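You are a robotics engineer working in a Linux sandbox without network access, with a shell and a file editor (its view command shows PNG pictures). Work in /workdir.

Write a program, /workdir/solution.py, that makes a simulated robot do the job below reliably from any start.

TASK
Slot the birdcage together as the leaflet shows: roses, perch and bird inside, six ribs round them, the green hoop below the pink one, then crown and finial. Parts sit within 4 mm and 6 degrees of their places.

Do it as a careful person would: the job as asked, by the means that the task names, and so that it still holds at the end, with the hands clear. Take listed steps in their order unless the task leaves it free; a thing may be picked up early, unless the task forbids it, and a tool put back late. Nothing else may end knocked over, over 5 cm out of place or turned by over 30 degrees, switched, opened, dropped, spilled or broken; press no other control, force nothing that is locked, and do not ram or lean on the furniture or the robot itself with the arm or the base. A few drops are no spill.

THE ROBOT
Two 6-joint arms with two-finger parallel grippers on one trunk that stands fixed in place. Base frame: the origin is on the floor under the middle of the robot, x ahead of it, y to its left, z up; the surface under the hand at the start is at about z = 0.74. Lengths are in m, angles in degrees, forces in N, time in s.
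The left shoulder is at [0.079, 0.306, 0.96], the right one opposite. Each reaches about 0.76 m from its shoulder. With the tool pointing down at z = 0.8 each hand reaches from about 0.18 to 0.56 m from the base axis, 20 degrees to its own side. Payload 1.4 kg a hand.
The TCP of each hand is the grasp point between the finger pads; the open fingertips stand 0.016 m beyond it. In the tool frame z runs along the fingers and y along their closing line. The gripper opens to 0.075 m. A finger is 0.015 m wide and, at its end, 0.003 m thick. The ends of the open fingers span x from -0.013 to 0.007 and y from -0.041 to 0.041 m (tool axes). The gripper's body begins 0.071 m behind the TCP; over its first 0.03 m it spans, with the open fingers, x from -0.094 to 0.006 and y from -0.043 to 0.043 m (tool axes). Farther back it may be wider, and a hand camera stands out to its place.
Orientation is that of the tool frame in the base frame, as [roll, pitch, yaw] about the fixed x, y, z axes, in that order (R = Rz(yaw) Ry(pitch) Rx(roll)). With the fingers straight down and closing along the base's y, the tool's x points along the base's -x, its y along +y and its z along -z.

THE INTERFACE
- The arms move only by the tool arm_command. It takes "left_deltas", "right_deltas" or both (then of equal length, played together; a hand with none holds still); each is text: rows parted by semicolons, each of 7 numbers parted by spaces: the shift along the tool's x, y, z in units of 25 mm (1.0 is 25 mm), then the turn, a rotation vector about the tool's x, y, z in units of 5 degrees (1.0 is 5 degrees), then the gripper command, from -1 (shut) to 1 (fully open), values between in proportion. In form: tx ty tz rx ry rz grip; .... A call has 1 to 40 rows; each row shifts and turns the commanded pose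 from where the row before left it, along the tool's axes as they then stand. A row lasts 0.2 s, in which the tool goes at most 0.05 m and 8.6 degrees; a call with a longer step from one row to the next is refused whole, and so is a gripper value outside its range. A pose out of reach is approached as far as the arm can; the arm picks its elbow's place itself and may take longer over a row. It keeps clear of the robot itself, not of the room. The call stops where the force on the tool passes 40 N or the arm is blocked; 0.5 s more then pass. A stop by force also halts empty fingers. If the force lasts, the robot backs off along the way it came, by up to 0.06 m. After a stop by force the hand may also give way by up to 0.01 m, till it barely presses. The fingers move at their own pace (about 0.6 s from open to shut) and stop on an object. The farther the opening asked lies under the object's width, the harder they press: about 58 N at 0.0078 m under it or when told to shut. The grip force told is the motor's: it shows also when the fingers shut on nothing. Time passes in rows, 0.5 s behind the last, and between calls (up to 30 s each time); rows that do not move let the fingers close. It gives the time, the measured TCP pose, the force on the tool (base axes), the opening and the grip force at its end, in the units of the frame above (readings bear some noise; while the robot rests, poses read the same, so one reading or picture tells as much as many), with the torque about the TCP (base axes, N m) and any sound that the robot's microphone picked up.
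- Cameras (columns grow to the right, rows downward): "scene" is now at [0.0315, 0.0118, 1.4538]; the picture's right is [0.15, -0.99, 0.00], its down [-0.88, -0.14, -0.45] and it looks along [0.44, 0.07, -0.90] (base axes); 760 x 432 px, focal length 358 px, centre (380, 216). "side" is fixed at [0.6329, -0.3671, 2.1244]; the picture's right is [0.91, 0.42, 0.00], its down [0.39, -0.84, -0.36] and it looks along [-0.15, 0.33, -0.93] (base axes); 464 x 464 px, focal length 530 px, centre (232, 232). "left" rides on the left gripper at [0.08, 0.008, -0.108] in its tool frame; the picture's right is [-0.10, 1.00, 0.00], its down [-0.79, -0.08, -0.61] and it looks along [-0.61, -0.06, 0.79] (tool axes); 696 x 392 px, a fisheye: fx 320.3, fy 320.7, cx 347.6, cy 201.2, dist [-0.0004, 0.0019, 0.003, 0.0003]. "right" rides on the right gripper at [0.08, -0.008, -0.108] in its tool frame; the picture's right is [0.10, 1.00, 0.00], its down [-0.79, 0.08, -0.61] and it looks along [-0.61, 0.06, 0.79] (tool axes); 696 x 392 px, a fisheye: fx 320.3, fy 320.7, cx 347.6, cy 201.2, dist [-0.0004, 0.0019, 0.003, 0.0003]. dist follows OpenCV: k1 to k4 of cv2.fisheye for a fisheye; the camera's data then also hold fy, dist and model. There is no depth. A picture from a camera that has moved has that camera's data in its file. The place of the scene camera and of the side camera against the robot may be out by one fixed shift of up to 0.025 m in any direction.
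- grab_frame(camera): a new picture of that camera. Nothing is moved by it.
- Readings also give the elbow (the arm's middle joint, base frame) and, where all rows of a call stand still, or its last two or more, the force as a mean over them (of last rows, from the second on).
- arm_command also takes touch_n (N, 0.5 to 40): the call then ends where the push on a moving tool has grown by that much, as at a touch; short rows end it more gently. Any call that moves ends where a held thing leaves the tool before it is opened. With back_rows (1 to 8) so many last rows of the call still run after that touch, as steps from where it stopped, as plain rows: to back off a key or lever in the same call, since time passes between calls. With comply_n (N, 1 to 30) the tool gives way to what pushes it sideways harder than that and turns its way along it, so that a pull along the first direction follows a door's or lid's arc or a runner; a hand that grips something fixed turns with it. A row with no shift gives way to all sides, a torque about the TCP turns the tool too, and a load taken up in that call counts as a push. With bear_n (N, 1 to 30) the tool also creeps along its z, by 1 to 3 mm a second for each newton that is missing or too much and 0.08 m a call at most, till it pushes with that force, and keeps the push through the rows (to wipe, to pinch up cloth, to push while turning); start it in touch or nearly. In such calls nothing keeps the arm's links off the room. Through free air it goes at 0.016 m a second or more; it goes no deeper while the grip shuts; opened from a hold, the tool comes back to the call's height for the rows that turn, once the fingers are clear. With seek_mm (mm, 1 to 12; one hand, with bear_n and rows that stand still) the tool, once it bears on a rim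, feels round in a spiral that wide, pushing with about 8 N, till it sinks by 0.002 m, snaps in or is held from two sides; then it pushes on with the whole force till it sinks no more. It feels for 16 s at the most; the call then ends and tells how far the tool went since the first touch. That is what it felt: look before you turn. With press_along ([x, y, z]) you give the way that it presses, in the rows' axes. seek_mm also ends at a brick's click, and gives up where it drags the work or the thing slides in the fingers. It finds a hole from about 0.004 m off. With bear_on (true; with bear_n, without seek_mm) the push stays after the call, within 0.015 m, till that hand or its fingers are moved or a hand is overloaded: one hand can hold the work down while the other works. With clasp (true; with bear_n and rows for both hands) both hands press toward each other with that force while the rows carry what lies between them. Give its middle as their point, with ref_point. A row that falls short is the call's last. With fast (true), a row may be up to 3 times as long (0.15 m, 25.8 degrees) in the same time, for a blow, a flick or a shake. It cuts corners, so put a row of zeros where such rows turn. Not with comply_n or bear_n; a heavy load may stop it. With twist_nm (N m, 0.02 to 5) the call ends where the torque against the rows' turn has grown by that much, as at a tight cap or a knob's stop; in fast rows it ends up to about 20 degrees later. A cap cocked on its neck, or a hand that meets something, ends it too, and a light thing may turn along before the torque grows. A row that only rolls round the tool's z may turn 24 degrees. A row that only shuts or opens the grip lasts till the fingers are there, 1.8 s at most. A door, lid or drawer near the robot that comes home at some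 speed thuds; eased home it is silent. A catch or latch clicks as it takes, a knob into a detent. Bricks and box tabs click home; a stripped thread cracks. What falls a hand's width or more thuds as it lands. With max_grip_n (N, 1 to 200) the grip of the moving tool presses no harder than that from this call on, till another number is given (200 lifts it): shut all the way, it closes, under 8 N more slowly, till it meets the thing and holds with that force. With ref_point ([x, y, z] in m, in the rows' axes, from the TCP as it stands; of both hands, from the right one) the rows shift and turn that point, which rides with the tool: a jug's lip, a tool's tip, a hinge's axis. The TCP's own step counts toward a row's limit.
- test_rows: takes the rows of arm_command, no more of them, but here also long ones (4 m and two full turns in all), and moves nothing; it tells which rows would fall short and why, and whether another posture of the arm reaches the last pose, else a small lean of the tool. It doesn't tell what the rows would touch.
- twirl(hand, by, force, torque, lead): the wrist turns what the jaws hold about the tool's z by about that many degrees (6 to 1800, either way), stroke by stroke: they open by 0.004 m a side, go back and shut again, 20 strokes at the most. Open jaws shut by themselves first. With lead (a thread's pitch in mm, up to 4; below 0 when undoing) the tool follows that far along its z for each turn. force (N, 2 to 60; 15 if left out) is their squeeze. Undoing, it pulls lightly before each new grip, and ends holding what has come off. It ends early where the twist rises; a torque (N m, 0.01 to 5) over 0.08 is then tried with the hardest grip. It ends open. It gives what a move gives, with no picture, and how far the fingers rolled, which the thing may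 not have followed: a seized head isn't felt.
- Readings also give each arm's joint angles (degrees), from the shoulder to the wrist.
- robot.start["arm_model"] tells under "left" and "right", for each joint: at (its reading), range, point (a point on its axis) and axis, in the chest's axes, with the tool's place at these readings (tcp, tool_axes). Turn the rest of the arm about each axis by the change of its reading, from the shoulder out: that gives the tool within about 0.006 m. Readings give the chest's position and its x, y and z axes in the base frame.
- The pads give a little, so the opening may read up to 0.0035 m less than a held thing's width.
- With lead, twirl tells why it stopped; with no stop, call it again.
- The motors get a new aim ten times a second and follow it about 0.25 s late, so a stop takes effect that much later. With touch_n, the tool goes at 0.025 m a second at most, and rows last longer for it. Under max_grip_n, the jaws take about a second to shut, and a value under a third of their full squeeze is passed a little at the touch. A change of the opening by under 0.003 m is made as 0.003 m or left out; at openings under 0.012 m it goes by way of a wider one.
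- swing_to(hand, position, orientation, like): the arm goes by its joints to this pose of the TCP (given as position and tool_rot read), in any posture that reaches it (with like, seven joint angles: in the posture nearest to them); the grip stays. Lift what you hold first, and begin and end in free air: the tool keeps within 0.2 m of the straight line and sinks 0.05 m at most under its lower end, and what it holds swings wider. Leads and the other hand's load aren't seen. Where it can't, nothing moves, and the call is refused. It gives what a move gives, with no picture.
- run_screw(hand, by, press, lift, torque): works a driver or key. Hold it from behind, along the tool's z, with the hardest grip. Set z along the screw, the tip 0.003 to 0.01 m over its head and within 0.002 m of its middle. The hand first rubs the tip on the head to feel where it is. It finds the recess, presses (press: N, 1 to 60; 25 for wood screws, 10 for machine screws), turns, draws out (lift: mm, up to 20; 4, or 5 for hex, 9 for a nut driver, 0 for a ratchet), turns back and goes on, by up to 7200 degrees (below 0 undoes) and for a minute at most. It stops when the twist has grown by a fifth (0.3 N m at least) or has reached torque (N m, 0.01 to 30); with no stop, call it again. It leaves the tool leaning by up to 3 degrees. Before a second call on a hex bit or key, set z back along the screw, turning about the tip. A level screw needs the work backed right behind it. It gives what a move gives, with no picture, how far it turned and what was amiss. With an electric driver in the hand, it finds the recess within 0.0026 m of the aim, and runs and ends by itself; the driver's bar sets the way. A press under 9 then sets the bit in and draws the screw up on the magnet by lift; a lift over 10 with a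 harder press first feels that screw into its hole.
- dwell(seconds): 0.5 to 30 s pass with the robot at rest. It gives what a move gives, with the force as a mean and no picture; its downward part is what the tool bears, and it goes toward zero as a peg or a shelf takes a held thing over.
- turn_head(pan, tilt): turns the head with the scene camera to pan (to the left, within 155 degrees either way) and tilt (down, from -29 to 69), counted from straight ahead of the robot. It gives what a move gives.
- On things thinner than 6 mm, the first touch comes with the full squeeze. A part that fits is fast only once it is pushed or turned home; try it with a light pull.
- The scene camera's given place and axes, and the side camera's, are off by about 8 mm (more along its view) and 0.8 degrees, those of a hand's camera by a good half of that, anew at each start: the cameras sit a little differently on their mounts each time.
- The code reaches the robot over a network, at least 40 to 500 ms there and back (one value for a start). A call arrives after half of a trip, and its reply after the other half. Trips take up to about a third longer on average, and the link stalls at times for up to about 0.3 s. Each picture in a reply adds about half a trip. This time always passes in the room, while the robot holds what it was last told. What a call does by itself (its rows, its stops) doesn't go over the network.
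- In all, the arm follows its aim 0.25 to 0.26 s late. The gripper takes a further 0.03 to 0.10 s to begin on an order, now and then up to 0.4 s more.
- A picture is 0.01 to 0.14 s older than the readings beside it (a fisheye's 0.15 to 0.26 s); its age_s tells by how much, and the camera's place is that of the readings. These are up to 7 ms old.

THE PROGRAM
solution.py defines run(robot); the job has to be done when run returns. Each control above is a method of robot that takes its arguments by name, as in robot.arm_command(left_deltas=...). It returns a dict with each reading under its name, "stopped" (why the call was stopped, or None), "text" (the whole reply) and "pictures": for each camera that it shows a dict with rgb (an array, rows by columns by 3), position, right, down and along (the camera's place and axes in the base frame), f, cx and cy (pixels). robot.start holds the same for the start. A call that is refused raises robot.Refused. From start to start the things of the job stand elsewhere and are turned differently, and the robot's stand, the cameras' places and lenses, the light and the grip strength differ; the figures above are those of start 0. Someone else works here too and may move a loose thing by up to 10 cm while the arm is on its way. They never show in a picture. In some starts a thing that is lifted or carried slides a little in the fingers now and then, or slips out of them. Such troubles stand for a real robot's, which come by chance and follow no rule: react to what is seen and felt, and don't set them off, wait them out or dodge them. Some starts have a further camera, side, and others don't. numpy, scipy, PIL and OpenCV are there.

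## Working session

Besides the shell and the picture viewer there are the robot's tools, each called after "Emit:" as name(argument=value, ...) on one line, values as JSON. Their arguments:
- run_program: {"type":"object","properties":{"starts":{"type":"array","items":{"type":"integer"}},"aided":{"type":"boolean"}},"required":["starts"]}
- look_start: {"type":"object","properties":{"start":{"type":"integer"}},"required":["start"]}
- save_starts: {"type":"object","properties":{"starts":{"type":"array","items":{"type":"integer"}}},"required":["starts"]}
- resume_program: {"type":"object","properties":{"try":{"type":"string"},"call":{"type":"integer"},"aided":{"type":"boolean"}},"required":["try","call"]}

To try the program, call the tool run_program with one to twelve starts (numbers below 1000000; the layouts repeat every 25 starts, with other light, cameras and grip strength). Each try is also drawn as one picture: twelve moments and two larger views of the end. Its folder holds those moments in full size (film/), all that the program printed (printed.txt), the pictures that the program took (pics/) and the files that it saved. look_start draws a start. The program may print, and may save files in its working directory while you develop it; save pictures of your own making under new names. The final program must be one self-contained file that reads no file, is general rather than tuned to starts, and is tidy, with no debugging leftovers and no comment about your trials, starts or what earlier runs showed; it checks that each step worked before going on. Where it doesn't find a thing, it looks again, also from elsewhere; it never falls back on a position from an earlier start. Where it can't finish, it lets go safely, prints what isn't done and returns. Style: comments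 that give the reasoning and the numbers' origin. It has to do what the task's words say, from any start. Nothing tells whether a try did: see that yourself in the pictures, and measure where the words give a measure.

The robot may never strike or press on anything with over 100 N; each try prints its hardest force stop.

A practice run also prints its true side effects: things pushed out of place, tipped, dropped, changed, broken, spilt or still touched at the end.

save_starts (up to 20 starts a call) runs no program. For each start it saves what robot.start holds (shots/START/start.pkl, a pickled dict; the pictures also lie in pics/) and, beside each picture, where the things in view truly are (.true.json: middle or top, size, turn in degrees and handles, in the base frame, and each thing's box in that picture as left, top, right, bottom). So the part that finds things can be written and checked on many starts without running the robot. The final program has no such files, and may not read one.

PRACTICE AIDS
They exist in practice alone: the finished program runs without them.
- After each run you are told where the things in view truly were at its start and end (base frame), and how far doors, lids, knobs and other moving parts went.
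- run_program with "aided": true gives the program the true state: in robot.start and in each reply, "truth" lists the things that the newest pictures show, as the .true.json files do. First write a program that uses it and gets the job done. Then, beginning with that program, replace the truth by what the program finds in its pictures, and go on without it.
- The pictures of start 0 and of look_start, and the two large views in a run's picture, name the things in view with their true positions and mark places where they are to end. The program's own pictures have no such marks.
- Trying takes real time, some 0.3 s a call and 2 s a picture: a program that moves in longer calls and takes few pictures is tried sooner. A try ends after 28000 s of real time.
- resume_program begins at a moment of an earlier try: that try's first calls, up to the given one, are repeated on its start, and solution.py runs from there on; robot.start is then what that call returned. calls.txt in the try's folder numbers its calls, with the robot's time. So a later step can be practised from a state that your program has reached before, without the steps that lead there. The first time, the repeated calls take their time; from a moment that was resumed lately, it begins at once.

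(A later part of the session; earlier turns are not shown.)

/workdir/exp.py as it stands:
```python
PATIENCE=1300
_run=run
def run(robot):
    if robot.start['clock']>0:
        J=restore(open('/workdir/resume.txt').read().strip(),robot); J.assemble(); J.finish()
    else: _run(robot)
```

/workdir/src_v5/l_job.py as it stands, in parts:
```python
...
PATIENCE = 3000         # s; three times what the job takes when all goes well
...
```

```bash
cd /workdir && sed -i 's/^PATIENCE=1300/PATIENCE=1500/' exp.py && python build.py dev
cat src/l_job.py
```

```text
2648 lines
# ----------------------------------------------------------------------------------------------
# The job
# ----------------------------------------------------------------------------------------------

TOUCH = 10              # N; the force that the motors tell wanders by about 4
PRESENT = 0.45          # the support of an outline that is there is 0.5 to 0.9, of one that isn't under 0.3


class Part:
    """T is where it is (None if that isn't known); place is the number of the place that it fills, if any."""

    def __init__(self, kind):
        self.kind, self.solid, self.T, self.place, self.views = kind, SOLIDS[kind], None, None, []
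        self.amiss = False      # it was put in, has been shut in, and no longer looks right


class Hold:
    """A part in a hand. P is its pose in the tool, rest the turn in which it lay."""

    def __init__(self, hand, part, P, grasp, width):
        self.hand, self.part, self.P, self.width = hand, part, P, width
        self.grasp_width, self.rest = grasp.width, part.T[:3, :3]
        self.worth, self.plain = 1.0, True      # how well its outline fitted last time, and whether it could be made out
        self.troubles = 0

    def stance(self):
        return Stance(0.0, self.hand, Grasp(inverse(self.P), max(self.grasp_width, round(self.width)), 0.0), None, None, None)


# Base frame. Parked, a hand is high and to its own side; from the lookouts the cameras cover the table between them.
PARKED = {hand: pose(tool_turn(0, 10), [290, side * 380, 1010]) for hand, side in zip(HANDS, (1, -1))}
LOOKOUTS = [(260, 180, 0, -12), (260, 400, 0, -12), (330, 60, -60, 0), (420, 330, -70, 10), (400, 250, 60, 0), (260, 20, 0, -8)]


PATIENCE = 3000         # s; three times what the job takes when all goes well


class Job:
    def __init__(self, robot):
        self.rig, self.hold = Rig(robot), None
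        self.parts = [Part(kind) for kind, _ in PLACES]
        self.failed = []        # tool poses from which something didn't work
        self.audit_due = False

    # -- What stands where ---------------------------------------------------------------------

    def things(self, *but):
        if self.hold:
            self.hold.part.T = self.rig.tool(self.hold.hand) @ self.hold.P
        return self.rig.fixtures() + [(p.solid, p.T) for p in self.parts if p.T is not None and p not in but]

    def wobbly(self):
        """The parts that stand on the tips of their pegs. A touch topples them, and then they may roll off the table."""
        return [p for p in self.parts if p.kind in PEG_DEPTH and p.T is not None and p.T[2, 2] > 0.99 and p.T[2, 3] < 10]

    def room(self, *but, other_arm=None):
        halos = [(p.solid, shifted(p.T, 3 * heading(a))) for p in self.wobbly() if p not in but for a in range(0, 360, 90)]
        return Room(self.rig.board, self.things(*but) + halos, other_arm)

    def look(self, camera):
        return self.rig.look(camera, self.things())

    def filling(self, number):
        """The part that fills a place, or None."""
        return next((part for part in self.parts if number is not None and part.place == number), None)

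    def target(self, number):
        """A place, set by the part that bears it where that one has play in its own seat."""
        kind, T = PLACES[number]
        bearer = self.filling(BEARER.get(kind))
        place = self.rig.floor @ T
        return pose(place[:3, :3], carry(bearer.T, (T - PLACES[bearer.place][1])[:3, 3])) if bearer else place

    def seated(self, number, T):
        kind, place = PLACES[number][0], self.target(number)
        apart, turned = difference(kind, place, T)
        if kind not in PEGGED:
            return apart < 3.5 and turned < 5
        # A peg that is all the way down is in its hole, which holds it upright; only the bird can still face amiss.
        askew = abs(step_between(place, T)[5]) if kind == "bird" else 0
        return abs(T[2, 3] - place[2, 3]) < 2.8 and apart < 6 and turned < 12 and askew < 4.5

    def vacant(self, kind, T):
        return all(part.T is None or difference(kind, part.T, T)[0] > 15 for part in self.parts if part.kind == kind)

    def placed(self):
        return sorted((part for part in self.parts if part.place is not None), key=lambda part: part.place)

    def in_cage(self, part):
        return np.hypot(*(part.T - self.rig.floor)[:2, 3]) < SLOT_RADIUS + 10 and part.T[2, 2] > 0.9

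    def follow_cage(self, views):
        """The floor lies loose, and a few newtons slide it. Moves it, with all that is in, to where close views show it."""
        rig, things = self.rig, self.things()
        views = [view for view in views if view.located and np.linalg.norm((view.T - rig.floor)[:3, 3]) < 450]
        outlines = [(view, marks_outline(FLOOR_MARKS, rig.floor, view, things)) for view in views]
        # The parts have play in their seats, so it takes a good sight of the floor itself to tell a small move.
        least = 1.2 if sum(len(marks[0]) for _, marks in outlines) > 120 else 4.0
        for view, (solid, T) in itertools.product(views, [(FLOOR, rig.floor), *((p.solid, p.T) for p in self.placed())]):
            *shape, rough = outline(solid, T, view, view.screens + [thing for thing in things if thing[1] is not T], 6.0)
            outlines.append((view, (*shape, rough + 1.0)))
        for mm, degrees, enough in ((2.5, 1.5, LOCATED), (12, 6, PRESENT)):
            spread = spread_at(spread_of([mm, mm, 0.01], [0.01, 0.01, degrees]), -rig.floor[:3, 3])
            fit = fit_move(outlines, np.eye(4), spread, 5, 500)
            if fit.support > enough and fit.count > 100:
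                move = nudged(np.eye(4), step_between(np.eye(4), fit.T) * [1, 1, 0, 0, 0, 1])
                slots = carry(rig.floor, heading(SLOT_ANGLES) * SLOT_RADIUS)
                if np.linalg.norm(carry(move, slots) - slots, axis=1).max() > least:
                    rig.floor = move @ rig.floor
                    for part in self.placed():
                        part.T = move @ part.T
                return

    # -- Getting about -------------------------------------------------------------------------

    def go(self, hand, goal, opening=None, roundabout=True):
        """Takes a hand to goal if there is a way past everything as it stands. Returns whether there is."""
        rig, carried = self.rig, [self.hold.part] if self.hold and self.hold.hand == hand else []
        room = self.room(*carried, other_arm=rig.balls(OTHER[hand]))
        load = (self.hold.part.solid, self.hold.P) if carried else None
        if room.clearance(hand, goal[None], opening or rig.opening(hand), load)[0] < -2:
            return False
        if opening and room.clearance(hand, goal[None], rig.opening(hand))[0] < 3 and opening < rig.opening(hand) - 3:
            rig.set_jaws(hand, opening)
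        way = find_way(room, hand, rig.tool(hand), goal, rig.opening(hand), load, roundabout)
        if way is None:
            return False
        # The arm cuts corners by up to half a row's length, so it slows down where there is little room.
        gaps = minimum_filter1d(room.clearance(hand, way, rig.opening(hand), load), 3)
        stopped = rig.follow(hand, way, pace=np.clip(1.8 * gaps, 14, 40), opening=opening)
        if stopped:
            raise Trouble("the %s hand was stopped on its way: %s" % (hand, stopped))
        return True

    def park(self, hand):
        """Returns whether the hand is out of the way."""
        goal = inverse(self.rig.board) @ PARKED[hand]
        return np.abs(step_between(self.rig.tool(hand), goal)).max() < 15 or self.go(hand, goal)

    def travel(self, hand, goal, opening=None):
        """Like go, but rather than be gone round, the other hand makes way if it is empty."""
        if not self.go(hand, goal, opening, roundabout=False):
            if not self.hold or self.hold.hand == hand:
                self.park(OTHER[hand])
            if not self.go(hand, goal, opening):
                raise Trouble("there is no clear way for the %s hand" % hand)

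    def make_room(self, hand, poses):
        """Parks the other hand if it stands near any of these poses of this one."""
        gaps = gaps_to_arm(*arm_balls(hand, self.rig.board, np.array(poses), WIDEST), self.rig.balls(OTHER[hand]))
        if gaps.min() < 25 and not self.park(OTHER[hand]):
            raise Trouble("the %s hand can't get out of the way" % OTHER[hand])

    def watch(self, hand, points, but=(), holder_poses=()):
        """Brings an empty hand to where it sees these points. Returns whether it got there."""
        rig, other = self.rig, OTHER[hand]
        poses = np.array([rig.tool(other), *holder_poses])
        centres, radii = arm_balls(other, rig.board, poses, rig.opening(other) + SPARE)
        room = self.room(other_arm=(centres.reshape(-1, 3), np.tile(radii, len(poses))))
        screens = self.things(*but) + [(gripper_solid(round(rig.opening(other))), poses[min(1, len(poses) - 1)]),
                                       (BEAM, inverse(rig.board))]
        across = points.mean(0) - carry(poses[1], MOUNT[other][:3, 3]) if len(holder_poses) else None
        balls = centres[0, radii > 20], radii[radii > 20]
        goals = vantages(room, hand, rig.tool(hand), points, screens, balls, across, self.failed)[:3]
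        for goal, roundabout in [*((goal, False) for goal in goals), *((goal, True) for goal in goals)]:
            with self.remembering(goal):
                if np.abs(step_between(rig.tool(hand), goal)).max() < 12 or self.go(hand, goal, None, roundabout):
                    return True
        return False

    # -- Finding -------------------------------------------------------------------------------

    def lost(self, kind=None):
        return [p for p in self.parts if p.T is None and kind in (None, p.kind)]

    def loose(self, kind):
        return [p for p in self.parts if p.kind == kind and p.place is None and p.T is not None]

    def spot(self, views):
        """Looks for all lost parts in these views: first where they are laid out or belong, then anywhere."""
        views = [view for view in views if view.located]
        self.follow_cage(views)
        open_places = [(kind, self.target(number)) for number, (kind, _) in enumerate(PLACES) if not self.filling(number)]
        for kind, T in [*(("rib", T) for T in IN_RACK), *ON_RAILS.items(), *open_places[:1]]:
            if self.lost(kind) and self.vacant(kind, T):
                fit = fit_solid(SOLIDS[kind], T, spread_of([1, 1, 0.3], [0.7, 0.7, 1]), views, self.things(), tries=300)
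                if fit.count > 40 and fit.support > PRESENT:
                    self.lost(kind)[0].T = fit.T
        # Big parts come first, so that they aren't taken for small ones of their colour.
        for kind in ("green hoop", "pink hoop", "crown", "bird", "rose", "perch", "rib", "finial"):
            lost = self.lost(kind)
            for part, sighting in zip(lost, sightings(views, kind, self.things(), len(lost)) if lost else ()):
                part.views = sorted(views, key=lambda view: np.linalg.norm((view.T - sighting.T)[:3, 3]))
                part.T = at_rest(kind, sighting.T, part.views[0].T[:3, 3])

    def search(self, kind=None, earlier=()):
        """Looks from one place after another till all parts, or one of this kind, are found. Returns whether they are."""
        def lookouts():
            for hand in 2 * HANDS:      # one may stand in the other's way at first
                self.park(hand)
            yield [self.look(camera) for camera in (*HANDS, "scene")] + list(earlier)
            for x, y, towards, tilt in LOOKOUTS:
                views = []
                for hand, side in zip(HANDS, (1, -1)):
                    with contextlib.suppress(Trouble):
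                        goal = pose(tool_turn(side * towards, tilt), [x, side * y, 965])
                        self.travel(hand, inverse(self.rig.board) @ goal, WIDEST)
                        views.append(self.look(hand))
                yield views

        missing = len(self.lost(kind))
        for views in lookouts():
            self.spot(views)
            if len(self.lost(kind)) < (missing if kind else 1):
                return True
        return False

    def sight(self, part, views):
        """Finds the part anew in close pictures, near where it was thought to be. Returns whether it is there."""
        kind, solid, known = part.kind, part.solid, self.things(part)
        middle, large = carry(part.T, solid.middle), solid.radius > 50
        earlier = [] if large else seen_by(part.views, middle)[:1]        # a second view tells the depth
        found = fit_solid(solid, part.T, about_middle(solid, part.T, [2, 2, 0.7], 2), views + earlier, known)
        if found.support < (PRESENT if large else 0.8):
            showing = seen_by(views, middle)
            tries = [sight_at(showing + more, kind, showing[0].pixels(middle), known, [part.T])
                     for more in ([earlier, []] if earlier else [[]]) if showing]
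            found = next((s for s in tries if s.score > max(CONVINCING - 0.05, tries[-1].score - 0.06)), None)
        if found is None:
            part.T = None
            self.spot(views)
            return False
        part.T, part.views = at_rest(kind, found.T, views[0].T[:3, 3]), views
        return True

    # -- Holding -------------------------------------------------------------------------------

    def check_grip(self):
        if self.rig.opening(self.hold.hand) < self.hold.width / 2:
            raise Trouble("the %s has left the fingers" % self.hold.part.kind)

    def underside(self):
        return carry(self.rig.tool(self.hold.hand) @ self.hold.P, self.hold.part.solid.all_corners)[:, 2].min()

    def measure(self, *watchers):
        """Finds the held part's pose in the hand, from the hand's own camera and any watchers'. Returns the views."""
        rig, hold, part = self.rig, self.hold, self.hold.part
        self.check_grip()
        own, *others = taken = [self.look(hand) for hand in (hold.hand, *watchers)]
        others, screens = [view for view in others if view.located], taken[-1].screens
        if others and not own.located:
            # The hand's own camera has no mat in view, so the part, as the watcher sees it, tells where the hand is.
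            spread = rig.doubt(hold.hand, part.T[:3, 3]) + spread_of(1.5, 1)
            seen = fit_solid(part.solid, part.T, spread, others, self.things(part))
            if seen.support > PRESENT:
                noise = spread_at(seen.covariance, seen.T[:3, :3] @ inverse(hold.P)[:3, 3]) + spread_of(1, 0.7)
                rig.correct(hold.hand, own, seen.T @ inverse(hold.P), noise)
                screens = own.screens
            else:
                others = []
        for view in taken:
            view.screens = screens
        self.fit_held(own.tool, [own, *others])
        return taken

    def fit_held(self, tool, views):
        """Between flat pads a part can slide along them and pivot about their closing line, but hardly do more."""
< truncated lines 269-470 >
...          elif is_in:
                presses += 1
                rig.move(hand, tool_for(-2.5), pace=3, touch_n=2 * TOUCH, pressing=True)
            elif height < entry + 0.5:
                # It may be in touch, and would drag the cage along if it went sideways now.
                rig.withdraw(hand, Z * (entry + 3 - height))
            elif not self.has_room(np.array([tool_for(0), tool_for(entry + 2.5)])):
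                give_up("has turned too far in the fingers")
            elif height < entry + 5.5 and lean < 4 and np.linalg.norm(off - aside) < 1.0 + 0.3 * corrections:
                pushes, corrections = pushes + 1, 0
                self.push(height)
            else:
                corrections += 1
                goal = tool_for(entry + 2.5, aside)
                if rig.move(hand, goal, pace=5 if height < entry + 20 else 10, touch_n=1.5 * TOUCH) is None:
                    rig.settle(hand, goal, 0.6, carry(hold.P, tip), 2)
        else:
            give_up("doesn't come to stand over its place")
        self.let_go(stance)
        views = [self.look(camera) for camera in (hand, *watchers)]
        if difference(kind, place, self.target(number))[1] < 5:
            self.verify(part, number, views)
        else:
            part.T = self.refit(part, views, 2, 2).T        # a stopover, from which it is taken again next

    def has_room(self, tools):
        hand = self.hold.hand
        return (joints_for(hand, self.rig.board @ tools)[1].min() > 0
                and self.room(self.hold.part).clearance(hand, tools, self.hold.width + 4).min() > -1)

    def refit(self, part, views, mm, degrees):
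        views, known = [view for view in views if view.located], self.things(part)
        fit = fit_solid(part.solid, part.T, spread_of(mm, degrees), views, known)
        if "hoop" in part.kind and fit.support < 0.85:
            # Its ring fits however it is turned; only with the tabs in the right place do these find their edges too.
            turned = [fit_solid(part.solid, fit.T @ pose(turn(Z * yaw)), spread_of(0.5, [0.5, 0.5, 5]), views, known, rounds=3, tries=100)
                      for yaw in range(12, 180, 12)]
            best = max(turned, key=lambda f: f.support * f.count)
            if best.support * best.count > 1.05 * fit.support * fit.count:
                return best
        return fit

    def verify(self, part, number, views):
        fit = self.refit(part, views, 2, 2)
        if fit.support < 0.3:
            part.T = None
            raise Trouble("the %s is not to be seen in its place" % part.kind)
        part.T = fit.T
        if not self.seated(number, part.T):
            raise Trouble("the %s sits %.0f mm and %.0f degrees off its place"
                          % (part.kind, *difference(part.kind, self.target(number), part.T)))
        part.place = number
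        self.audit_due |= number in (4, len(PLACES) - 1)      # before the ribs shut the inside in, and at the end

    def audit(self):
        """Looks over all that is in. What has been knocked out counts as loose again, unless it can't be got at."""
        placed, self.audit_due = self.placed(), False
        if placed:
            points = np.vstack([carry(part.T, part.solid.skin(5.0)[::8]) for part in placed])
            views = [self.look(hand) for hand in HANDS if self.watch(hand, points, placed)]
            self.follow_cage(views)
            for part in placed:
                fit = self.refit(part, views, 1.5, [2, 2, 8 if part.kind == "bird" else 2])
                if fit.count > 60:
                    part.amiss = fit.support < 0.3 or not self.seated(part.place, fit.T)
                    part.T = fit.T if fit.support > PRESENT else part.T
                    if part.amiss and not self.filling(SHUT_IN_BY.get(part.kind)):
                        print("The %s is out of its place again." % part.kind)
                        part.T, part.place, part.amiss = part.T if fit.support > 0.3 else None, None, False

    # -- Deciding what to do next --------------------------------------------------------------

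    def grudge(self, stance):
        return 2 * sum(near_any(np.array(self.failed).reshape(-1, 4, 4), stance.tool, 20, 20))

    def picks(self, part):
        """The stances for picking a part up. Those that failed before, and those blinded by the beam, come later."""
        room, middle, beam = self.room(part), carry(part.T, part.solid.middle), [(BEAM, inverse(self.rig.board))]

        def cost(stance):
            blind = not in_sight(carry(stand_off(stance), MOUNT[stance.hand][:3, 3]), middle[None], beam, ((), ()))[0]
            return stance.cost + 2 * blind + self.grudge(stance)

        # Where room is short, a narrow margin has to do, or a hold 2 mm higher up.
        found = next(filter(None, (either_hand(room, part.kind, shifted(part.T, Z * up), PICK_LIFT, GRASPS[part.kind], margin)
                                   for up, margin in ((0, 0.7), (0, 0.3), (2, 0.3), (2, 0.0)))), [])
        return sorted((s._replace(cost=cost(s)) for s in found), key=lambda s: s.cost)

    def placings(self, number, room, grasps, margins=(1.0, 0.4), stopovers=()):
        """The stances for filling a place, or else one of the stopovers, best first."""
        kind, place = PLACES[number][0], self.target(number)
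        poses, extras = map(np.array, zip(*[(place @ twin, 0.0) for twin in twins(kind)], *stopovers))
        found = next(filter(None, (either_hand(room, kind, place, FREE[kind], grasps, margin, inverse(place) @ poses)
                                   for margin in margins)), [])
        which = [np.abs(poses - s.tool @ inverse(s.grasp.G)).sum((1, 2)).argmin() for s in found]
        eyes = moved(np.reshape([s.tool @ MOUNT[s.hand] for s in found], (-1, 4, 4)), Z * ENTRY[kind])
        extras = extras[which] + blindness(eyes, poses[which, :3, 3])
        # A firm hold counts most here, and a camera below the fingers sees a peg best.
        return sorted((s._replace(cost=s.cost + 0.4 * s.grasp.cost ** 2 + max(s.tool[2, 0] + 0.6, 0) + self.grudge(s) + extra)
                       for s, extra in zip(found, extras)), key=lambda s: s.cost)

    def stopovers(self, number, room, placings):
        """Where a part may be put in first and then be taken better: poses, each with the cost of the rest of the way.

        The bird may stand facing elsewhere. A rib may stand in another slot: no wrist can turn it from the rack to a far one."""
        kind = PLACES[number][0]
        if kind == "bird":
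            return [(self.target(number) @ pose(turn(Z * yaw)), 4.5 + abs(yaw) / 90) for yaw in range(-165, 181, 15) if yaw]
        slots = [self.target(n) for n in range(number + 1, len(PLACES)) if kind == PLACES[n][0] == "rib"]
        slots = [T for T in slots if self.vacant(kind, T)]
        grasps = list({id(s.grasp): s.grasp for s in placings}.values())[:24]
        return [(T, onward[0]) for T in slots
                for onward in [direct_pick(either_hand(room, kind, T, FREE[kind], grasps), placings)] if onward]

    def in_the_way(self, part):
        """A wobbly part that this one would touch as it is lifted, or None."""
        swept = cKDTree(np.vstack([carry(part.T, part.solid.skin()) + Z * up for up in range(0, PICK_LIFT, 5)]))
        return next((other for other in self.wobbly() if part not in self.wobbly()
                     and swept.query(carry(other.T, other.solid.skin()))[0].min() < 5), None)

    def plan_pick(self, number):
        """Which loose part to take for a place, and from which stance."""
        kind = PLACES[number][0]
        loose = sorted(self.loose(kind), key=lambda p: np.hypot(*p.T[:2, 3]))
        for other in filter(None, map(self.in_the_way, loose)):
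            for stance in self.picks(other)[:1]:
                return other, stance
        room = self.room(*filter(self.in_cage, loose))
        placings = self.placings(number, room, GRASPS[kind])
        # A rib that isn't in the rack may be in the way, so it comes first. In the rack only the two end ones are free.
        choice = [p for p in loose if not in_box(p.T[:3, 3], RACK)] or loose[::max(len(loose) - 1, 1)]
        choice = [(part, picks) for part in choice for picks in [self.picks(part)] if picks]
        if not choice:
            raise Trouble("neither hand can get at the %s" % kind)
        plans = [(99, choice[-1][1][0], choice[-1][0])]

        def consider(part, way, extra):
            plans.extend([(way[0] + extra, way[1], part)] if way else [])
            plans.sort(key=lambda plan: plan[0])

        for part, picks in choice:
            consider(part, direct_pick(picks, placings), 0)
        stopovers = self.stopovers(number, room, placings) if plans[0][0] > 7 else []
        for part, picks in choice if stopovers else ():
            grasps = [s.grasp for s in best_of_each(picks).values()][:60]
            consider(part, direct_pick(picks, self.placings(number, room, grasps, stopovers=stopovers)), 1)
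        if plans[0][0] > 9:
            (part, picks), room = choice[-1], self.room(choice[-1][0])
            if kind in ROUND:
                consider(part, find_relay(room, kind, picks, placings, [part.T[:3, :3]]), 2)
            if kind not in ("rose", "finial"):      # these are too small for two hands
                consider(part, find_meeting(room, kind, picks, placings, self.failed), 2)
        _, stance, part = plans[0]
        return part, stance

    @contextlib.contextmanager
    def remembering(self, tool):
        """Trouble in here counts against this pose of the tool in later plans."""
        try:
            yield
        except Trouble:
            self.failed.append(tool)
            raise

    def fetch(self, number):
        for part in self.loose(PLACES[number][0]):
            if self.seated(number, part.T):
                # It has dropped into its place by itself.
                skin = carry(part.T, part.solid.skin(5.0))
                return self.verify(part, number, [self.look(hand) for hand in HANDS if self.watch(hand, skin, [part])])
        part, stance = self.plan_pick(number)
        with self.remembering(stance.tool):
            self.pick(part, stance)

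    def pass_on(self, number):
        """Takes the held part one step on: into its place if this hold serves there, else towards a hold that does."""
        hold, kind = self.hold, self.hold.part.kind
        if hold.troubles:
            self.measure()
        if hold.troubles >= 4:
            return self.put_down()
        room, held, relay, meeting = self.room(hold.part), hold.stance(), None, None
        due = kind == PLACES[number][0]                                 # if not, it was only in the way, and is set aside
        number = number if due else [kind for kind, _ in PLACES].index(kind)

        def ways_in(stopovers=()):
            return [s for s in self.placings(number, room, [held.grasp], [0.4], stopovers) if due and s.hand == hold.hand]

        ready = ways_in()
        if not ready or ready[0].cost > 6.5:
            placings = self.placings(number, room, GRASPS[kind])
            ready = ways_in(self.stopovers(number, room, placings))
        if not ready or ready[0].cost > (9 if kind == "rib" else 6.5):
            relay = find_relay(room, kind, [held], placings, [hold.rest], 0.4) if kind in ROUND else None
            meeting = None if relay else find_meeting(room, kind, [held], placings, self.failed)
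            if not (ready or relay or meeting):
                meeting = find_meeting(room, kind, [held], go_betweens(kind, held, placings), self.failed)
        if relay:
            self.set_down(relay.stance)
        elif meeting and not (ready and ready[0].cost < meeting.cost):
            with self.remembering(meeting.giver_tool):
                self.hand_over(meeting)
        elif ready:
            with self.remembering(ready[0].tool):
                self.insert(number, ready[0])
        else:
            self.put_down()

    def put_down(self):
        hold = self.hold
        stance = find_put_down(self.room(hold.part), hold.hand, hold.part.kind, hold.P, min(hold.width + SPARE, WIDEST))
        if stance is None:
            raise Trouble("there is nowhere to put the %s down" % hold.part.kind)
        self.set_down(stance)

    def regain(self):
        """After trouble: finds out whether the part is still in the hand."""
        self.audit_due = True
        if self.hold:
            self.hold.troubles += 1
            try:
                self.check_grip()
            except Trouble:
                hand, self.hold.part.T, self.hold = self.hold.hand, None, None
                self.rig.set_jaws(hand, 20)

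    def assemble(self):
        """Works at the first empty place, one step at a time, till all are filled or one can't be."""
        steps, vain_searches = collections.Counter(), collections.Counter()
        while self.rig.reply["clock"] < PATIENCE:
            number = next((n for n in range(len(PLACES)) if not self.filling(n)), None)
            kind = None if number is None else PLACES[number][0]
            steps[number] += 1
            try:
                if steps[number] > 30:
                    return
                elif self.hold:
                    self.pass_on(number)
                elif kind and self.lost(kind) and vain_searches[kind] < (1 if self.loose(kind) else 3):
                    vain_searches[kind] += not self.search(kind)
                elif self.audit_due:
                    self.audit()
                elif self.loose(kind):
                    self.fetch(number)
                else:
                    return
            except (Trouble, self.rig.robot.Refused, np.linalg.LinAlgError) as trouble:
                print("Trying again, as", trouble)
                self.regain()

    def finish(self):
        """Leaves both hands empty and clear of the work."""
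        with contextlib.suppress(Trouble):
            if self.hold:
                self.put_down()
        if self.hold:
            # There is no planned spot for it, so it is lowered till it touches and left there.
            hand = self.hold.hand
            self.rig.shift(hand, -Z * self.hold.part.T[2, 3], pace=5, touch_n=TOUCH / 2, pressing=True)
            with contextlib.suppress(Trouble):
                self.let_go(Stance(0, hand, None, None, min(self.hold.width + SPARE, WIDEST), -self.rig.tool(hand)[:3, 2]))
        for hand in 2 * HANDS:
            with contextlib.suppress(Trouble):
                self.park(hand)


def run(robot):
    job = Job(robot)
    with contextlib.suppress(Trouble):
        job.search(earlier=job.rig.first_views)
    job.assemble()
    job.finish()
    missing = [kind for number, (kind, _) in enumerate(PLACES) if not job.filling(number) or job.filling(number).amiss]
    print("Not in place: " + ", ".join(missing) if missing else "The birdcage is together.")
```

Emit:
run_program(starts=[51,79,57,59,60,62,63,65])

```text
start 51: the program ran to its end; ended at 632 s after 312 calls; force stops 0; side effects: none; picture: runs/018_start51/film.png
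truly, at the start (base frame, m): small pink rose middle [0.348, 0.15, 0.762], turned 143.0 degrees; small pink rose middle [0.25, -0.008, 0.756], turned -30.0 degrees; small pink rose middle [0.255, 0.076, 0.749], turned -118.0 degrees; gilt perch middle [0.29, -0.045, 0.755], turned 0.0 degrees; blue wooden bird middle [0.313, -0.271, 0.757], turned 52.0 degrees; white cage rib middle [0.487, 0.295, 0.839], turned 180.0 degrees; white cage rib middle [0.487, 0.249, 0.839], turned 180.0 degrees; white cage rib middle [0.487, 0.203, 0.839], turned 180.0 degrees; white cage rib middle [0.487, 0.157, 0.839], turned 180.0 degrees; white cage rib middle [0.487, 0.111, 0.839], turned 180.0 degrees; white cage rib middle [0.487, 0.065, 0.839], turned 180.0 degrees; green hoop middle [0.495, -0.267, 0.757], turned -90.0 degrees; pink hoop middle [0.495, -0.446, 0.757], turned -90.0 degrees; gilt crown middle [0.29, -0.33, 0.756], turned -160.0 degrees; white finial middle [0.282, -0.098, 0.766], turned -122.0 degrees; birdcage floor middle [0.485, -0.08, 0.758], turned -90.0 degrees
truly, at the end (base frame, m): small pink rose middle [0.5, -0.055, 0.778], turned 129.0 degrees; small pink rose middle [0.5, -0.105, 0.778], turned -119.0 degrees; small pink rose middle [0.457, -0.08, 0.778], turned 105.0 degrees; gilt perch middle [0.485, -0.08, 0.79], turned 123.0 degrees; blue wooden bird middle [0.485, -0.08, 0.834], turned -70.0 degrees; white cage rib middle [0.403, 0.044, 0.748], turned 179.0 degrees; white cage rib middle [0.487, 0.249, 0.839], turned 180.0 degrees; white cage rib middle [0.487, 0.203, 0.839], turned 180.0 degrees; white cage rib middle [0.487, 0.157, 0.839], turned 180.0 degrees; white cage rib middle [0.487, 0.111, 0.839], turned 180.0 degrees; white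 cage rib middle [0.487, 0.065, 0.839], turned 180.0 degrees; green hoop middle [0.495, -0.267, 0.757], turned -90.0 degrees; pink hoop middle [0.495, -0.446, 0.757], turned -90.0 degrees; gilt crown middle [0.29, -0.33, 0.756], turned -160.0 degrees; white finial middle [0.282, -0.098, 0.766], turned -122.0 degrees; birdcage floor middle [0.485, -0.08, 0.758], turned -90.0 degrees
Trying again, as neither hand can get at the rib
Trying again, as neither hand can get at the rib
Trying again, as neither hand can get at the rib
Trying again, as neither hand can get at the rib
Trying again, as neither hand can get at the rib
Trying again, as neither hand can get at the rib
Trying again, as neither hand can get at the rib
Trying again, as neither hand can get at the rib
Trying again, as neither hand can get at the rib
Trying again, as neither hand can get at the rib
Trying again, as neither hand can get at the rib
Trying again, as neither hand can get at the rib
Trying again, as neither hand can get at the rib
Trying again, as neither hand can get at the rib
Not in place: rib, rib, rib, rib, rib, rib, green hoop, pink hoop, crown, finial

start 79: the program ran to its end; ended at 974 s after 479 calls; force stops 0; side effects: none; picture: runs/018_start79/film.png
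truly, at the start (base frame, m): small pink rose middle [0.311, 0.209, 0.756], turned -24.0 degrees; small pink rose middle [0.427, 0.138, 0.762], turned 95.0 degrees; small pink rose middle [0.306, -0.158, 0.756], turned 118.0 degrees; gilt perch middle [0.355, 0.206, 0.755], turned -32.0 degrees; blue wooden bird middle [0.37, -0.09, 0.771], turned -70.0 degrees; white cage rib middle [0.536, 0.345, 0.839], turned -180.0 degrees; white cage rib middle [0.536, 0.299, 0.839], turned -180.0 degrees; white cage rib middle [0.536, 0.253, 0.839], turned -180.0 degrees; white cage rib middle [0.536, 0.207, 0.839], turned -180.0 degrees; white cage rib middle [0.536, 0.161, 0.839], turned -180.0 degrees; white cage rib middle [0.536, 0.115, 0.839], turned -180.0 degrees; green hoop middle [0.545, -0.217, 0.757], turned -90.0 degrees; pink hoop middle [0.545, -0.396, 0.757], turned -90.0 degrees; gilt crown middle [0.325, 0.032, 0.756], turned 51.0 degrees; white finial middle [0.391, -0.338, 0.766], turned 177.0 degrees; teal craft board middle [0.5, -0.03, 0.753], turned -90.0 degrees
truly, at the end (base frame, m): small pink rose middle [0.55, -0.054, 0.778], turned -144.0 degrees; small pink rose middle [0.55, -0.003, 0.778], turned 140.0 degrees; small pink rose middle [0.506, -0.029, 0.778], turned 164.0 degrees; gilt perch middle [0.536, -0.029, 0.79], turned 75.0 degrees; blue wooden bird middle [0.536, -0.029, 0.834], turned -70.0 degrees; white cage rib middle [0.5, -0.05, 0.844], turned -150.0 degrees; white cage rib middle [0.536, 0.013, 0.844], turned 90.0 degrees; white cage rib middle [0.5, -0.008, 0.844], turned 150.0 degrees; white cage rib middle [0.535, -0.07, 0.844], turned -90.0 degrees; white cage rib middle [0.572, -0.049, 0.844], turned -30.0 degrees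; white cage rib middle [0.571, -0.007, 0.844], turned 30.0 degrees; green hoop middle [0.535, -0.029, 0.809], turned -90.0 degrees; pink hoop middle [0.536, -0.029, 0.862], turned -89.0 degrees; gilt crown middle [0.538, -0.029, 0.936], turned 51.0 degrees; white finial middle [0.538, -0.029, 0.959], turned 163.0 degrees
The birdcage is together.

start 57: the program ran to its end; ended at 1187 s after 514 calls; force stops 0; side effects: none; picture: runs/018_start57/film.png
truly, at the start (base frame, m): small pink rose middle [0.271, 0.216, 0.762], turned 178.0 degrees; small pink rose middle [0.205, -0.059, 0.749], turned -29.0 degrees; small pink rose middle [0.321, 0.025, 0.762], turned 82.0 degrees; gilt perch middle [0.228, 0.05, 0.755], turned 178.0 degrees; blue wooden bird middle [0.326, -0.382, 0.757], turned 156.0 degrees; white cage rib middle [0.436, 0.245, 0.839], turned -180.0 degrees; white cage rib middle [0.436, 0.199, 0.839], turned -180.0 degrees; white cage rib middle [0.436, 0.153, 0.839], turned -180.0 degrees; white cage rib middle [0.436, 0.107, 0.839], turned -180.0 degrees; white cage rib middle [0.436, 0.061, 0.839], turned -180.0 degrees; white cage rib middle [0.436, 0.015, 0.839], turned -180.0 degrees; green hoop middle [0.445, -0.317, 0.757], turned -90.0 degrees; pink hoop middle [0.445, -0.496, 0.757], turned -90.0 degrees; gilt crown middle [0.229, -0.267, 0.756], turned 40.0 degrees; white finial middle [0.23, -0.127, 0.766], turned -168.0 degrees; teal craft board middle [0.4, -0.13, 0.753], turned -90.0 degrees
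truly, at the end (base frame, m): small pink rose middle [0.45, -0.105, 0.778], turned 134.0 degrees; small pink rose middle [0.407, -0.13, 0.778], turned 136.0 degrees; small pink rose middle [0.45, -0.155, 0.778], turned -23.0 degrees; gilt perch middle [0.435, -0.13, 0.79], turned 138.0 degrees; blue wooden bird middle [0.435, -0.13, 0.834], turned -70.0 degrees; white cage rib middle [0.435, -0.089, 0.844], turned 90.0 degrees; white cage rib middle [0.399, -0.11, 0.844], turned 150.0 degrees; white cage rib middle [0.399, -0.15, 0.844], turned -150.0 degrees; white cage rib middle [0.436, -0.171, 0.844], turned -90.0 degrees; white cage rib middle [0.471, -0.151, 0.844], turned -30.0 degrees; white cage rib middle [0.471, -0.109, 0.844], turned 30.0 degrees; green hoop middle [0.436, -0.129, 0.809], turned -90.0 degrees; pink hoop middle [0.435, -0.129, 0.862], turned -90.0 degrees; gilt crown middle [0.435, -0.129, 0.936], turned -44.0 degrees; white finial middle [0.435, -0.129, 0.959], turned -108.0 degrees; birdcage floor middle [0.435, -0.13, 0.758], turned -90.0 degrees
Trying again, as the fingers shut to 14 mm on the bird
The birdcage is together.

start 59: the program ran to its end; ended at 1536 s after 791 calls; force stops 0; side effects: none; picture: runs/018_start59/film.png
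truly, at the start (base frame, m): small pink rose middle [0.226, -0.058, 0.762], turned 90.0 degrees; small pink rose middle [0.207, 0.13, 0.756], turned 26.0 degrees; small pink rose middle [0.214, -0.215, 0.756], turned -173.0 degrees; gilt perch middle [0.216, -0.263, 0.752], turned 98.0 degrees; blue wooden bird middle [0.321, 0.088, 0.757], turned 34.0 degrees; white cage rib middle [0.437, 0.295, 0.839], turned 180.0 degrees; white cage rib middle [0.437, 0.249, 0.839], turned 180.0 degrees; white cage rib middle [0.437, 0.203, 0.839], turned 180.0 degrees; white cage rib middle [0.437, 0.157, 0.839], turned 180.0 degrees; white cage rib middle [0.437, 0.111, 0.839], turned 180.0 degrees; white cage rib middle [0.437, 0.065, 0.839], turned 180.0 degrees; green hoop middle [0.445, -0.267, 0.757], turned -90.0 degrees; pink hoop middle [0.445, -0.446, 0.757], turned -90.0 degrees; gilt crown middle [0.278, -0.369, 0.756], turned 53.0 degrees; white finial middle [0.207, -0.3, 0.76], turned 20.0 degrees; birdcage floor middle [0.435, -0.08, 0.758], turned -90.0 degrees
truly, at the end (base frame, m): small pink rose middle [0.45, -0.055, 0.778], turned -149.0 degrees; small pink rose middle [0.407, -0.08, 0.778], turned 162.0 degrees; small pink rose middle [0.45, -0.105, 0.778], turned -52.0 degrees; gilt perch middle [0.435, -0.079, 0.79], turned 122.0 degrees; blue wooden bird middle [0.436, -0.08, 0.834], turned -70.0 degrees; white cage rib middle [0.435, -0.042, 0.844], turned 90.0 degrees; white cage rib middle [0.402, -0.059, 0.844], turned 150.0 degrees; white cage rib middle [0.403, -0.098, 0.844], turned -150.0 degrees; white cage rib middle [0.436, -0.119, 0.844], turned -90.0 degrees; white cage rib middle [0.469, -0.098, 0.844], turned -30.0 degrees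; white cage rib middle [0.468, -0.06, 0.844], turned 30.0 degrees; green hoop middle [0.437, -0.082, 0.81], turned -91.0 degrees; pink hoop middle [0.439, -0.077, 0.853], turned -88.0 degrees; gilt crown middle [0.442, -0.075, 0.933], turned 74.0 degrees; white finial middle [0.35, 0.03, 0.766], turned 166.0 degrees; birdcage floor middle [0.435, -0.079, 0.758], turned -90.0 degrees
Trying again, as the rib doesn't go into its place
Trying again, as the finial has turned too far in the fingers
The crown is out of its place again.
Trying again, as the finial can't be made out in the fingers
The crown is out of its place again.
Trying again, as the crown sits 6 mm and 6 degrees off its place
The pink hoop is out of its place again.
Trying again, as the pink hoop is not to be seen in its place
Not in place: pink hoop, crown, finial

start 60: the program ran to its end; ended at 1280 s after 638 calls; force stops 0; side effects: none; picture: runs/018_start60/film.png
truly, at the start (base frame, m): small pink rose middle [0.262, 0.138, 0.756], turned 105.0 degrees; small pink rose middle [0.278, 0.062, 0.762], turned 115.0 degrees; small pink rose middle [0.359, 0.166, 0.762], turned 33.0 degrees; gilt perch middle [0.286, 0.228, 0.755], turned -162.0 degrees; blue wooden bird middle [0.364, 0.099, 0.757], turned -97.0 degrees; white cage rib middle [0.487, 0.295, 0.839], turned 180.0 degrees; white cage rib middle [0.487, 0.249, 0.839], turned 180.0 degrees; white cage rib middle [0.487, 0.203, 0.839], turned 180.0 degrees; white cage rib middle [0.487, 0.157, 0.839], turned 180.0 degrees; white cage rib middle [0.487, 0.111, 0.839], turned 180.0 degrees; white cage rib middle [0.487, 0.065, 0.839], turned 180.0 degrees; green hoop middle [0.495, -0.267, 0.757],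 turned -90.0 degrees; pink hoop middle [0.495, -0.446, 0.757], turned -90.0 degrees; gilt crown middle [0.339, -0.286, 0.756], turned 59.0 degrees; white finial middle [0.25, -0.129, 0.748], turned 56.0 degrees; teal craft board middle [0.45, -0.08, 0.753], turned -90.0 degrees
truly, at the end (base frame, m): small pink rose middle [0.5, -0.104, 0.778], turned -9.0 degrees; small pink rose middle [0.457, -0.079, 0.778], turned 40.0 degrees; small pink rose middle [0.5, -0.054, 0.778], turned 0.0 degrees; gilt perch middle [0.485, -0.079, 0.79], turned 79.0 degrees; blue wooden bird middle [0.485, -0.078, 0.834], turned -70.0 degrees; white cage rib middle [0.485, -0.038, 0.844], turned 89.0 degrees; white cage rib middle [0.449, -0.058, 0.844], turned 150.0 degrees; white cage rib middle [0.449, -0.1, 0.844], turned -150.0 degrees; white cage rib middle [0.486, -0.12, 0.844], turned -89.0 degrees; white cage rib middle [0.521, -0.1, 0.844], turned -30.0 degrees; white cage rib middle [0.521, -0.058, 0.844], turned 29.0 degrees; green hoop middle [0.484, -0.078, 0.809], turned -90.0 degrees; pink hoop middle [0.484, -0.079, 0.862], turned -91.0 degrees; gilt crown middle [0.485, -0.081, 0.936], turned 16.0 degrees; white finial middle [0.485, -0.081, 0.959], turned 133.0 degrees; birdcage floor middle [0.485, -0.079, 0.758], turned -90.0 degrees
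Trying again, as the left hand was stopped on its way: row 10 (row 10: the arm is stretched; short by 0.009 m and 4.0 degrees)
Trying again, as the rib doesn't go into its place
Trying again, as the finial is not to be seen in its place
Trying again, as the left hand was stopped on its way: row 2 (row 2: joint 4 at its end (1 is at the shoulder); short by 0.02 m and 3.0 degrees)
The birdcage is together.

start 62: the program ran to its end; ended at 1404 s after 748 calls; force stops 0; side effects: none; picture: runs/018_start62/film.png
truly, at the start (base frame, m): small pink rose middle [0.349, 0.069, 0.762], turned -106.0 degrees; small pink rose middle [0.274, 0.139, 0.762], turned 143.0 degrees; small pink rose middle [0.227, 0.105, 0.755], turned -115.0 degrees; gilt perch middle [0.292, 0.082, 0.755], turned -107.0 degrees; blue wooden bird middle [0.29, -0.432, 0.757], turned 43.0 degrees; white cage rib middle [0.436, 0.245, 0.839], turned -180.0 degrees; white cage rib middle [0.436, 0.199, 0.839], turned -180.0 degrees; white cage rib middle [0.436, 0.153, 0.839], turned -180.0 degrees; white cage rib middle [0.436, 0.107, 0.839], turned -180.0 degrees; white cage rib middle [0.436, 0.061, 0.839], turned -180.0 degrees; white cage rib middle [0.436, 0.015, 0.839], turned -180.0 degrees; green hoop middle [0.445, -0.317, 0.757], turned -90.0 degrees; pink hoop middle [0.445, -0.496, 0.757], turned -90.0 degrees; gilt crown middle [0.292, -0.309, 0.756], turned -132.0 degrees; white finial middle [0.214, -0.215, 0.76], turned -157.0 degrees; teal craft board middle [0.4, -0.13, 0.753], turned -90.0 degrees
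truly, at the end (base frame, m): small pink rose middle [0.451, -0.157, 0.778], turned -105.0 degrees; small pink rose middle [0.451, -0.106, 0.778], turned 70.0 degrees; small pink rose middle [0.407, -0.132, 0.778], turned 150.0 degrees; gilt perch middle [0.436, -0.132, 0.79], turned 124.0 degrees; blue wooden bird middle [0.437, -0.132, 0.834], turned -71.0 degrees; white cage rib middle [0.438, -0.094, 0.844], turned 90.0 degrees; white cage rib middle [0.405, -0.112, 0.844], turned 151.0 degrees; white cage rib middle [0.403, -0.149, 0.844], turned -150.0 degrees; white cage rib middle [0.434, -0.168, 0.844], turned -89.0 degrees; white cage rib middle [0.467, -0.151, 0.844], turned -30.0 degrees; white cage rib middle [0.469, -0.114, 0.844], turned 30.0 degrees; green hoop middle [0.437, -0.132, 0.811], turned -92.0 degrees; pink hoop middle [0.434, -0.135, 0.848], turned -94.0 degrees; gilt crown middle [0.436, -0.133, 0.933], turned -178.0 degrees; white finial middle [0.437, -0.135, 0.956], turned -123.0 degrees; birdcage floor middle [0.436, -0.131, 0.758], turned -90.0 degrees
Trying again, as the finial doesn't come to stand over its place
Trying again, as the finial doesn't come to stand over its place
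The crown is out of its place again.
Not in place: pink hoop, crown

start 63: the program ran to its end; ended at 1065 s after 500 calls; force stops 0; side effects: none; picture: runs/018_start63/film.png
truly, at the start (base frame, m): small pink rose middle [0.423, 0.005, 0.762], turned -2.0 degrees; small pink rose middle [0.347, 0.186, 0.762], turned 98.0 degrees; small pink rose middle [0.295, 0.182, 0.762], turned -130.0 degrees; gilt perch middle [0.262, -0.048, 0.751], turned 87.0 degrees; blue wooden bird middle [0.316, 0.133, 0.757], turned 132.0 degrees; white cage rib middle [0.487, 0.245, 0.839], turned 180.0 degrees; white cage rib middle [0.487, 0.199, 0.839], turned 180.0 degrees; white cage rib middle [0.487, 0.153, 0.839], turned 180.0 degrees; white cage rib middle [0.487, 0.107, 0.839], turned 180.0 degrees; white cage rib middle [0.487, 0.061, 0.839], turned 180.0 degrees; white cage rib middle [0.487, 0.015, 0.839], turned 180.0 degrees; green hoop middle [0.495, -0.317, 0.757], turned -90.0 degrees; pink hoop middle [0.495, -0.496, 0.757], turned -90.0 degrees; gilt crown middle [0.284, -0.401, 0.756], turned -31.0 degrees; white finial middle [0.287, -0.115, 0.766], turned -4.0 degrees; teal craft board middle [0.45, -0.13, 0.753], turned -90.0 degrees
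truly, at the end (base frame, m): small pink rose middle [0.5, -0.104, 0.778], turned -30.0 degrees; small pink rose middle [0.5, -0.154, 0.778], turned 67.0 degrees; small pink rose middle [0.456, -0.129, 0.778], turned -131.0 degrees; gilt perch middle [0.485, -0.13, 0.79], turned 125.0 degrees; blue wooden bird middle [0.485, -0.129, 0.834], turned -70.0 degrees; white cage rib middle [0.485, -0.088, 0.844], turned 90.0 degrees; white cage rib middle [0.449, -0.109, 0.844], turned 149.0 degrees; white cage rib middle [0.449, -0.15, 0.844], turned -150.0 degrees; white cage rib middle [0.486, -0.171, 0.844], turned -90.0 degrees; white cage rib middle [0.521, -0.15, 0.844], turned -30.0 degrees; white cage rib middle [0.521, -0.108, 0.844], turned 30.0 degrees; green hoop middle [0.485, -0.128, 0.809], turned -90.0 degrees; pink hoop middle [0.485, -0.129, 0.862], turned -89.0 degrees; gilt crown middle [0.486, -0.128, 0.936], turned 89.0 degrees; white finial middle [0.485, -0.128, 0.959], turned 71.0 degrees; birdcage floor middle [0.485, -0.129, 0.758], turned -90.0 degrees
The birdcage is together.

start 65: the program ran to its end; ended at 1098 s after 538 calls; force stops 0; side effects: none; picture: runs/018_start65/film.png
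truly, at the start (base frame, m): small pink rose middle [0.31, -0.222, 0.756], turned 158.0 degrees; small pink rose middle [0.338, 0.02, 0.762], turned 163.0 degrees; small pink rose middle [0.353, 0.158, 0.762], turned -123.0 degrees; gilt perch middle [0.331, -0.152, 0.755], turned 155.0 degrees; blue wooden bird middle [0.299, -0.041, 0.751], turned 17.0 degrees; white cage rib middle [0.537, 0.295, 0.839], turned 180.0 degrees; white cage rib middle [0.537, 0.249, 0.839], turned 180.0 degrees; white cage rib middle [0.537, 0.203, 0.839], turned 180.0 degrees; white cage rib middle [0.537, 0.157, 0.839], turned 180.0 degrees; white cage rib middle [0.537, 0.111, 0.839], turned 180.0 degrees; white cage rib middle [0.537, 0.065, 0.839], turned 180.0 degrees; green hoop middle [0.545, -0.267, 0.757], turned -90.0 degrees; pink hoop middle [0.545, -0.446, 0.757], turned -90.0 degrees; gilt crown middle [0.322, -0.312, 0.756], turned 58.0 degrees; white finial middle [0.405, -0.37, 0.766], turned 113.0 degrees; teal craft board middle [0.5, -0.08, 0.753], turned -90.0 degrees
truly, at the end (base frame, m): small pink rose middle [0.545, -0.057, 0.778], turned -113.0 degrees; small pink rose middle [0.545, -0.107, 0.778], turned 180.0 degrees; small pink rose middle [0.501, -0.082, 0.778], turned -168.0 degrees; gilt perch middle [0.53, -0.082, 0.79], turned 103.0 degrees; blue wooden bird middle [0.53, -0.081, 0.834], turned -71.0 degrees; white cage rib middle [0.566, -0.061, 0.844], turned 30.0 degrees; white cage rib middle [0.53, -0.04, 0.844], turned 90.0 degrees; white cage rib middle [0.494, -0.061, 0.844], turned 150.0 degrees; white cage rib middle [0.494, -0.102, 0.844], turned -150.0 degrees; white cage rib middle [0.531, -0.123, 0.844], turned -90.0 degrees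; white cage rib middle [0.566, -0.102, 0.844], turned -30.0 degrees; green hoop middle [0.531, -0.082, 0.809], turned 90.0 degrees; pink hoop middle [0.531, -0.081, 0.862], turned -89.0 degrees; gilt crown middle [0.529, -0.081, 0.936], turned 163.0 degrees; white finial middle [0.53, -0.081, 0.959], turned -16.0 degrees
Trying again, as the rose is no longer where it was
Trying again, as the right hand was stopped on its way: stopped in row 4 (right hand): the held thing left the tool; the commanded pose is now the measured one
Trying again, as the right hand was stopped on its way: stopped in row 11 (right hand): the held thing left the tool; the commanded pose is now the measured one
The birdcage is together.
```

```bash
cd /workdir
for s in 51 59 62; do echo == $s; grep -E "FILL|PRINT|CAGE|BOARD|SHORT|LEANT|RRT" runs/018_start$s/log.txt | cut -c1-200 | uniq -f3 | head -50; done
```

```text
== 51
  105 FILL 0 rose t=11
  537 FILL 1 rose t=77
  918 FILL 2 rose t=127
 1844 FILL 3 perch t=337
 2078 FILL 4 bird t=414
 2399 FILL 5 rib t=511
 2513 PRINT Trying again, as neither hand can get at the rib
 2751    RRT 4 120 deg
 2778 PRINT Not in place: rib, rib, rib, rib, rib, rib, green hoop, pink hoop, crown, finial
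== 59
  148 FILL 0 rose t=11
  656 FILL 1 rose t=90
 1006 FILL 2 rose t=140
 1323 FILL 3 perch t=189
 1579 FILL 4 bird t=234
 1822 FILL 5 rib t=315
 2120 FILL 6 rib t=408
 3013 PRINT Trying again, as the rib doesn't go into its place
 3299 FILL 7 rib t=627
 3359    RRT 3 146 deg
 3534 FILL 8 rib t=691
 3548    RRT 3 164 deg
 3753 FILL 9 rib t=743
 4003 FILL 10 rib t=790
 4201 FILL 11 green hoop t=829
 4493 FILL 12 pink hoop t=889
 4773 FILL 13 crown t=943
 4978 FILL 14 finial t=993
 5242    CAGE MOVED [2.1 3.2 0. ] tilt 0.0 yaw -0.6
 5348    CAGE MOVED [0.7 0.4 0. ] tilt 0.0 yaw 0.5
 6159 PRINT Trying again, as the finial has turned too far in the fingers
 6303    RRT None None
 6308    RRT 6 148 deg
 6361    CAGE MOVED [ 0.9 -0.2  0. ] tilt 0.0 yaw -0.9
 6376 PRINT The crown is out of its place again.
 6376 FILL 13 crown t=1160
 6625 FILL 14 finial t=1216
 6932 PRINT Trying again, as the finial can't be made out in the fingers
 7001    RRT 3 74 deg
 7031 PRINT The crown is out of its place again.
 7031 FILL 13 crown t=1292
 7216 PRINT Trying again, as the crown sits 6 mm and 6 degrees off its place
 7248 PRINT The pink hoop is out of its place again.
 7248 FILL 12 pink hoop t=1359
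 7539 PRINT Trying again, as the pink hoop is not to be seen in its place
 7867 PRINT Not in place: pink hoop, crown, finial
== 62
  142 FILL 0 rose t=14
  626 FILL 1 rose t=90
 1025 FILL 2 rose t=143
 1306    CAGE MOVED [ 0.6 -1.5  0. ] tilt 0.0 yaw 0.3
 1339 FILL 3 perch t=190
 1695 FILL 4 bird t=271
 1831    RRT 3 119 deg
 1939 FILL 5 rib t=362
 1940    RRT 3 77 deg
 2145    RRT 3 225 deg
 2200    RRT 3 141 deg
 2360 FILL 6 rib t=472
 2570    RRT 3 224 deg
 2617    RRT 3 60 deg
 2755 FILL 7 rib t=578
 3062 FILL 8 rib t=632
 3084    RRT 3 150 deg
 3305 FILL 9 rib t=686
 3502 FILL 10 rib t=733
 3687 FILL 11 green hoop t=774
 4063 FILL 12 pink hoop t=843
 4359 FILL 13 crown t=896
 4604 FILL 14 finial t=944
 5300    CAGE MOVED [ 0.9 -6.2  0. ] tilt 0.0 yaw -0.8
 5380    CAGE MOVED [0.4 0.7 0. ] tilt 0.0 yaw -2.5
 5492    CAGE MOVED [ 1.1 -2.   0. ] tilt 0.0 yaw -0.3
 5702 PRINT Trying again, as the finial doesn't come to stand over its place
 7034    RRT 5 76 deg
 7067 PRINT The crown is out of its place again.
 7067 FILL 13 crown t=1234
 7297 FILL 14 finial t=1298
 7415    RRT 3 67 deg
 7732 PRINT Not in place: pink hoop, crown
```

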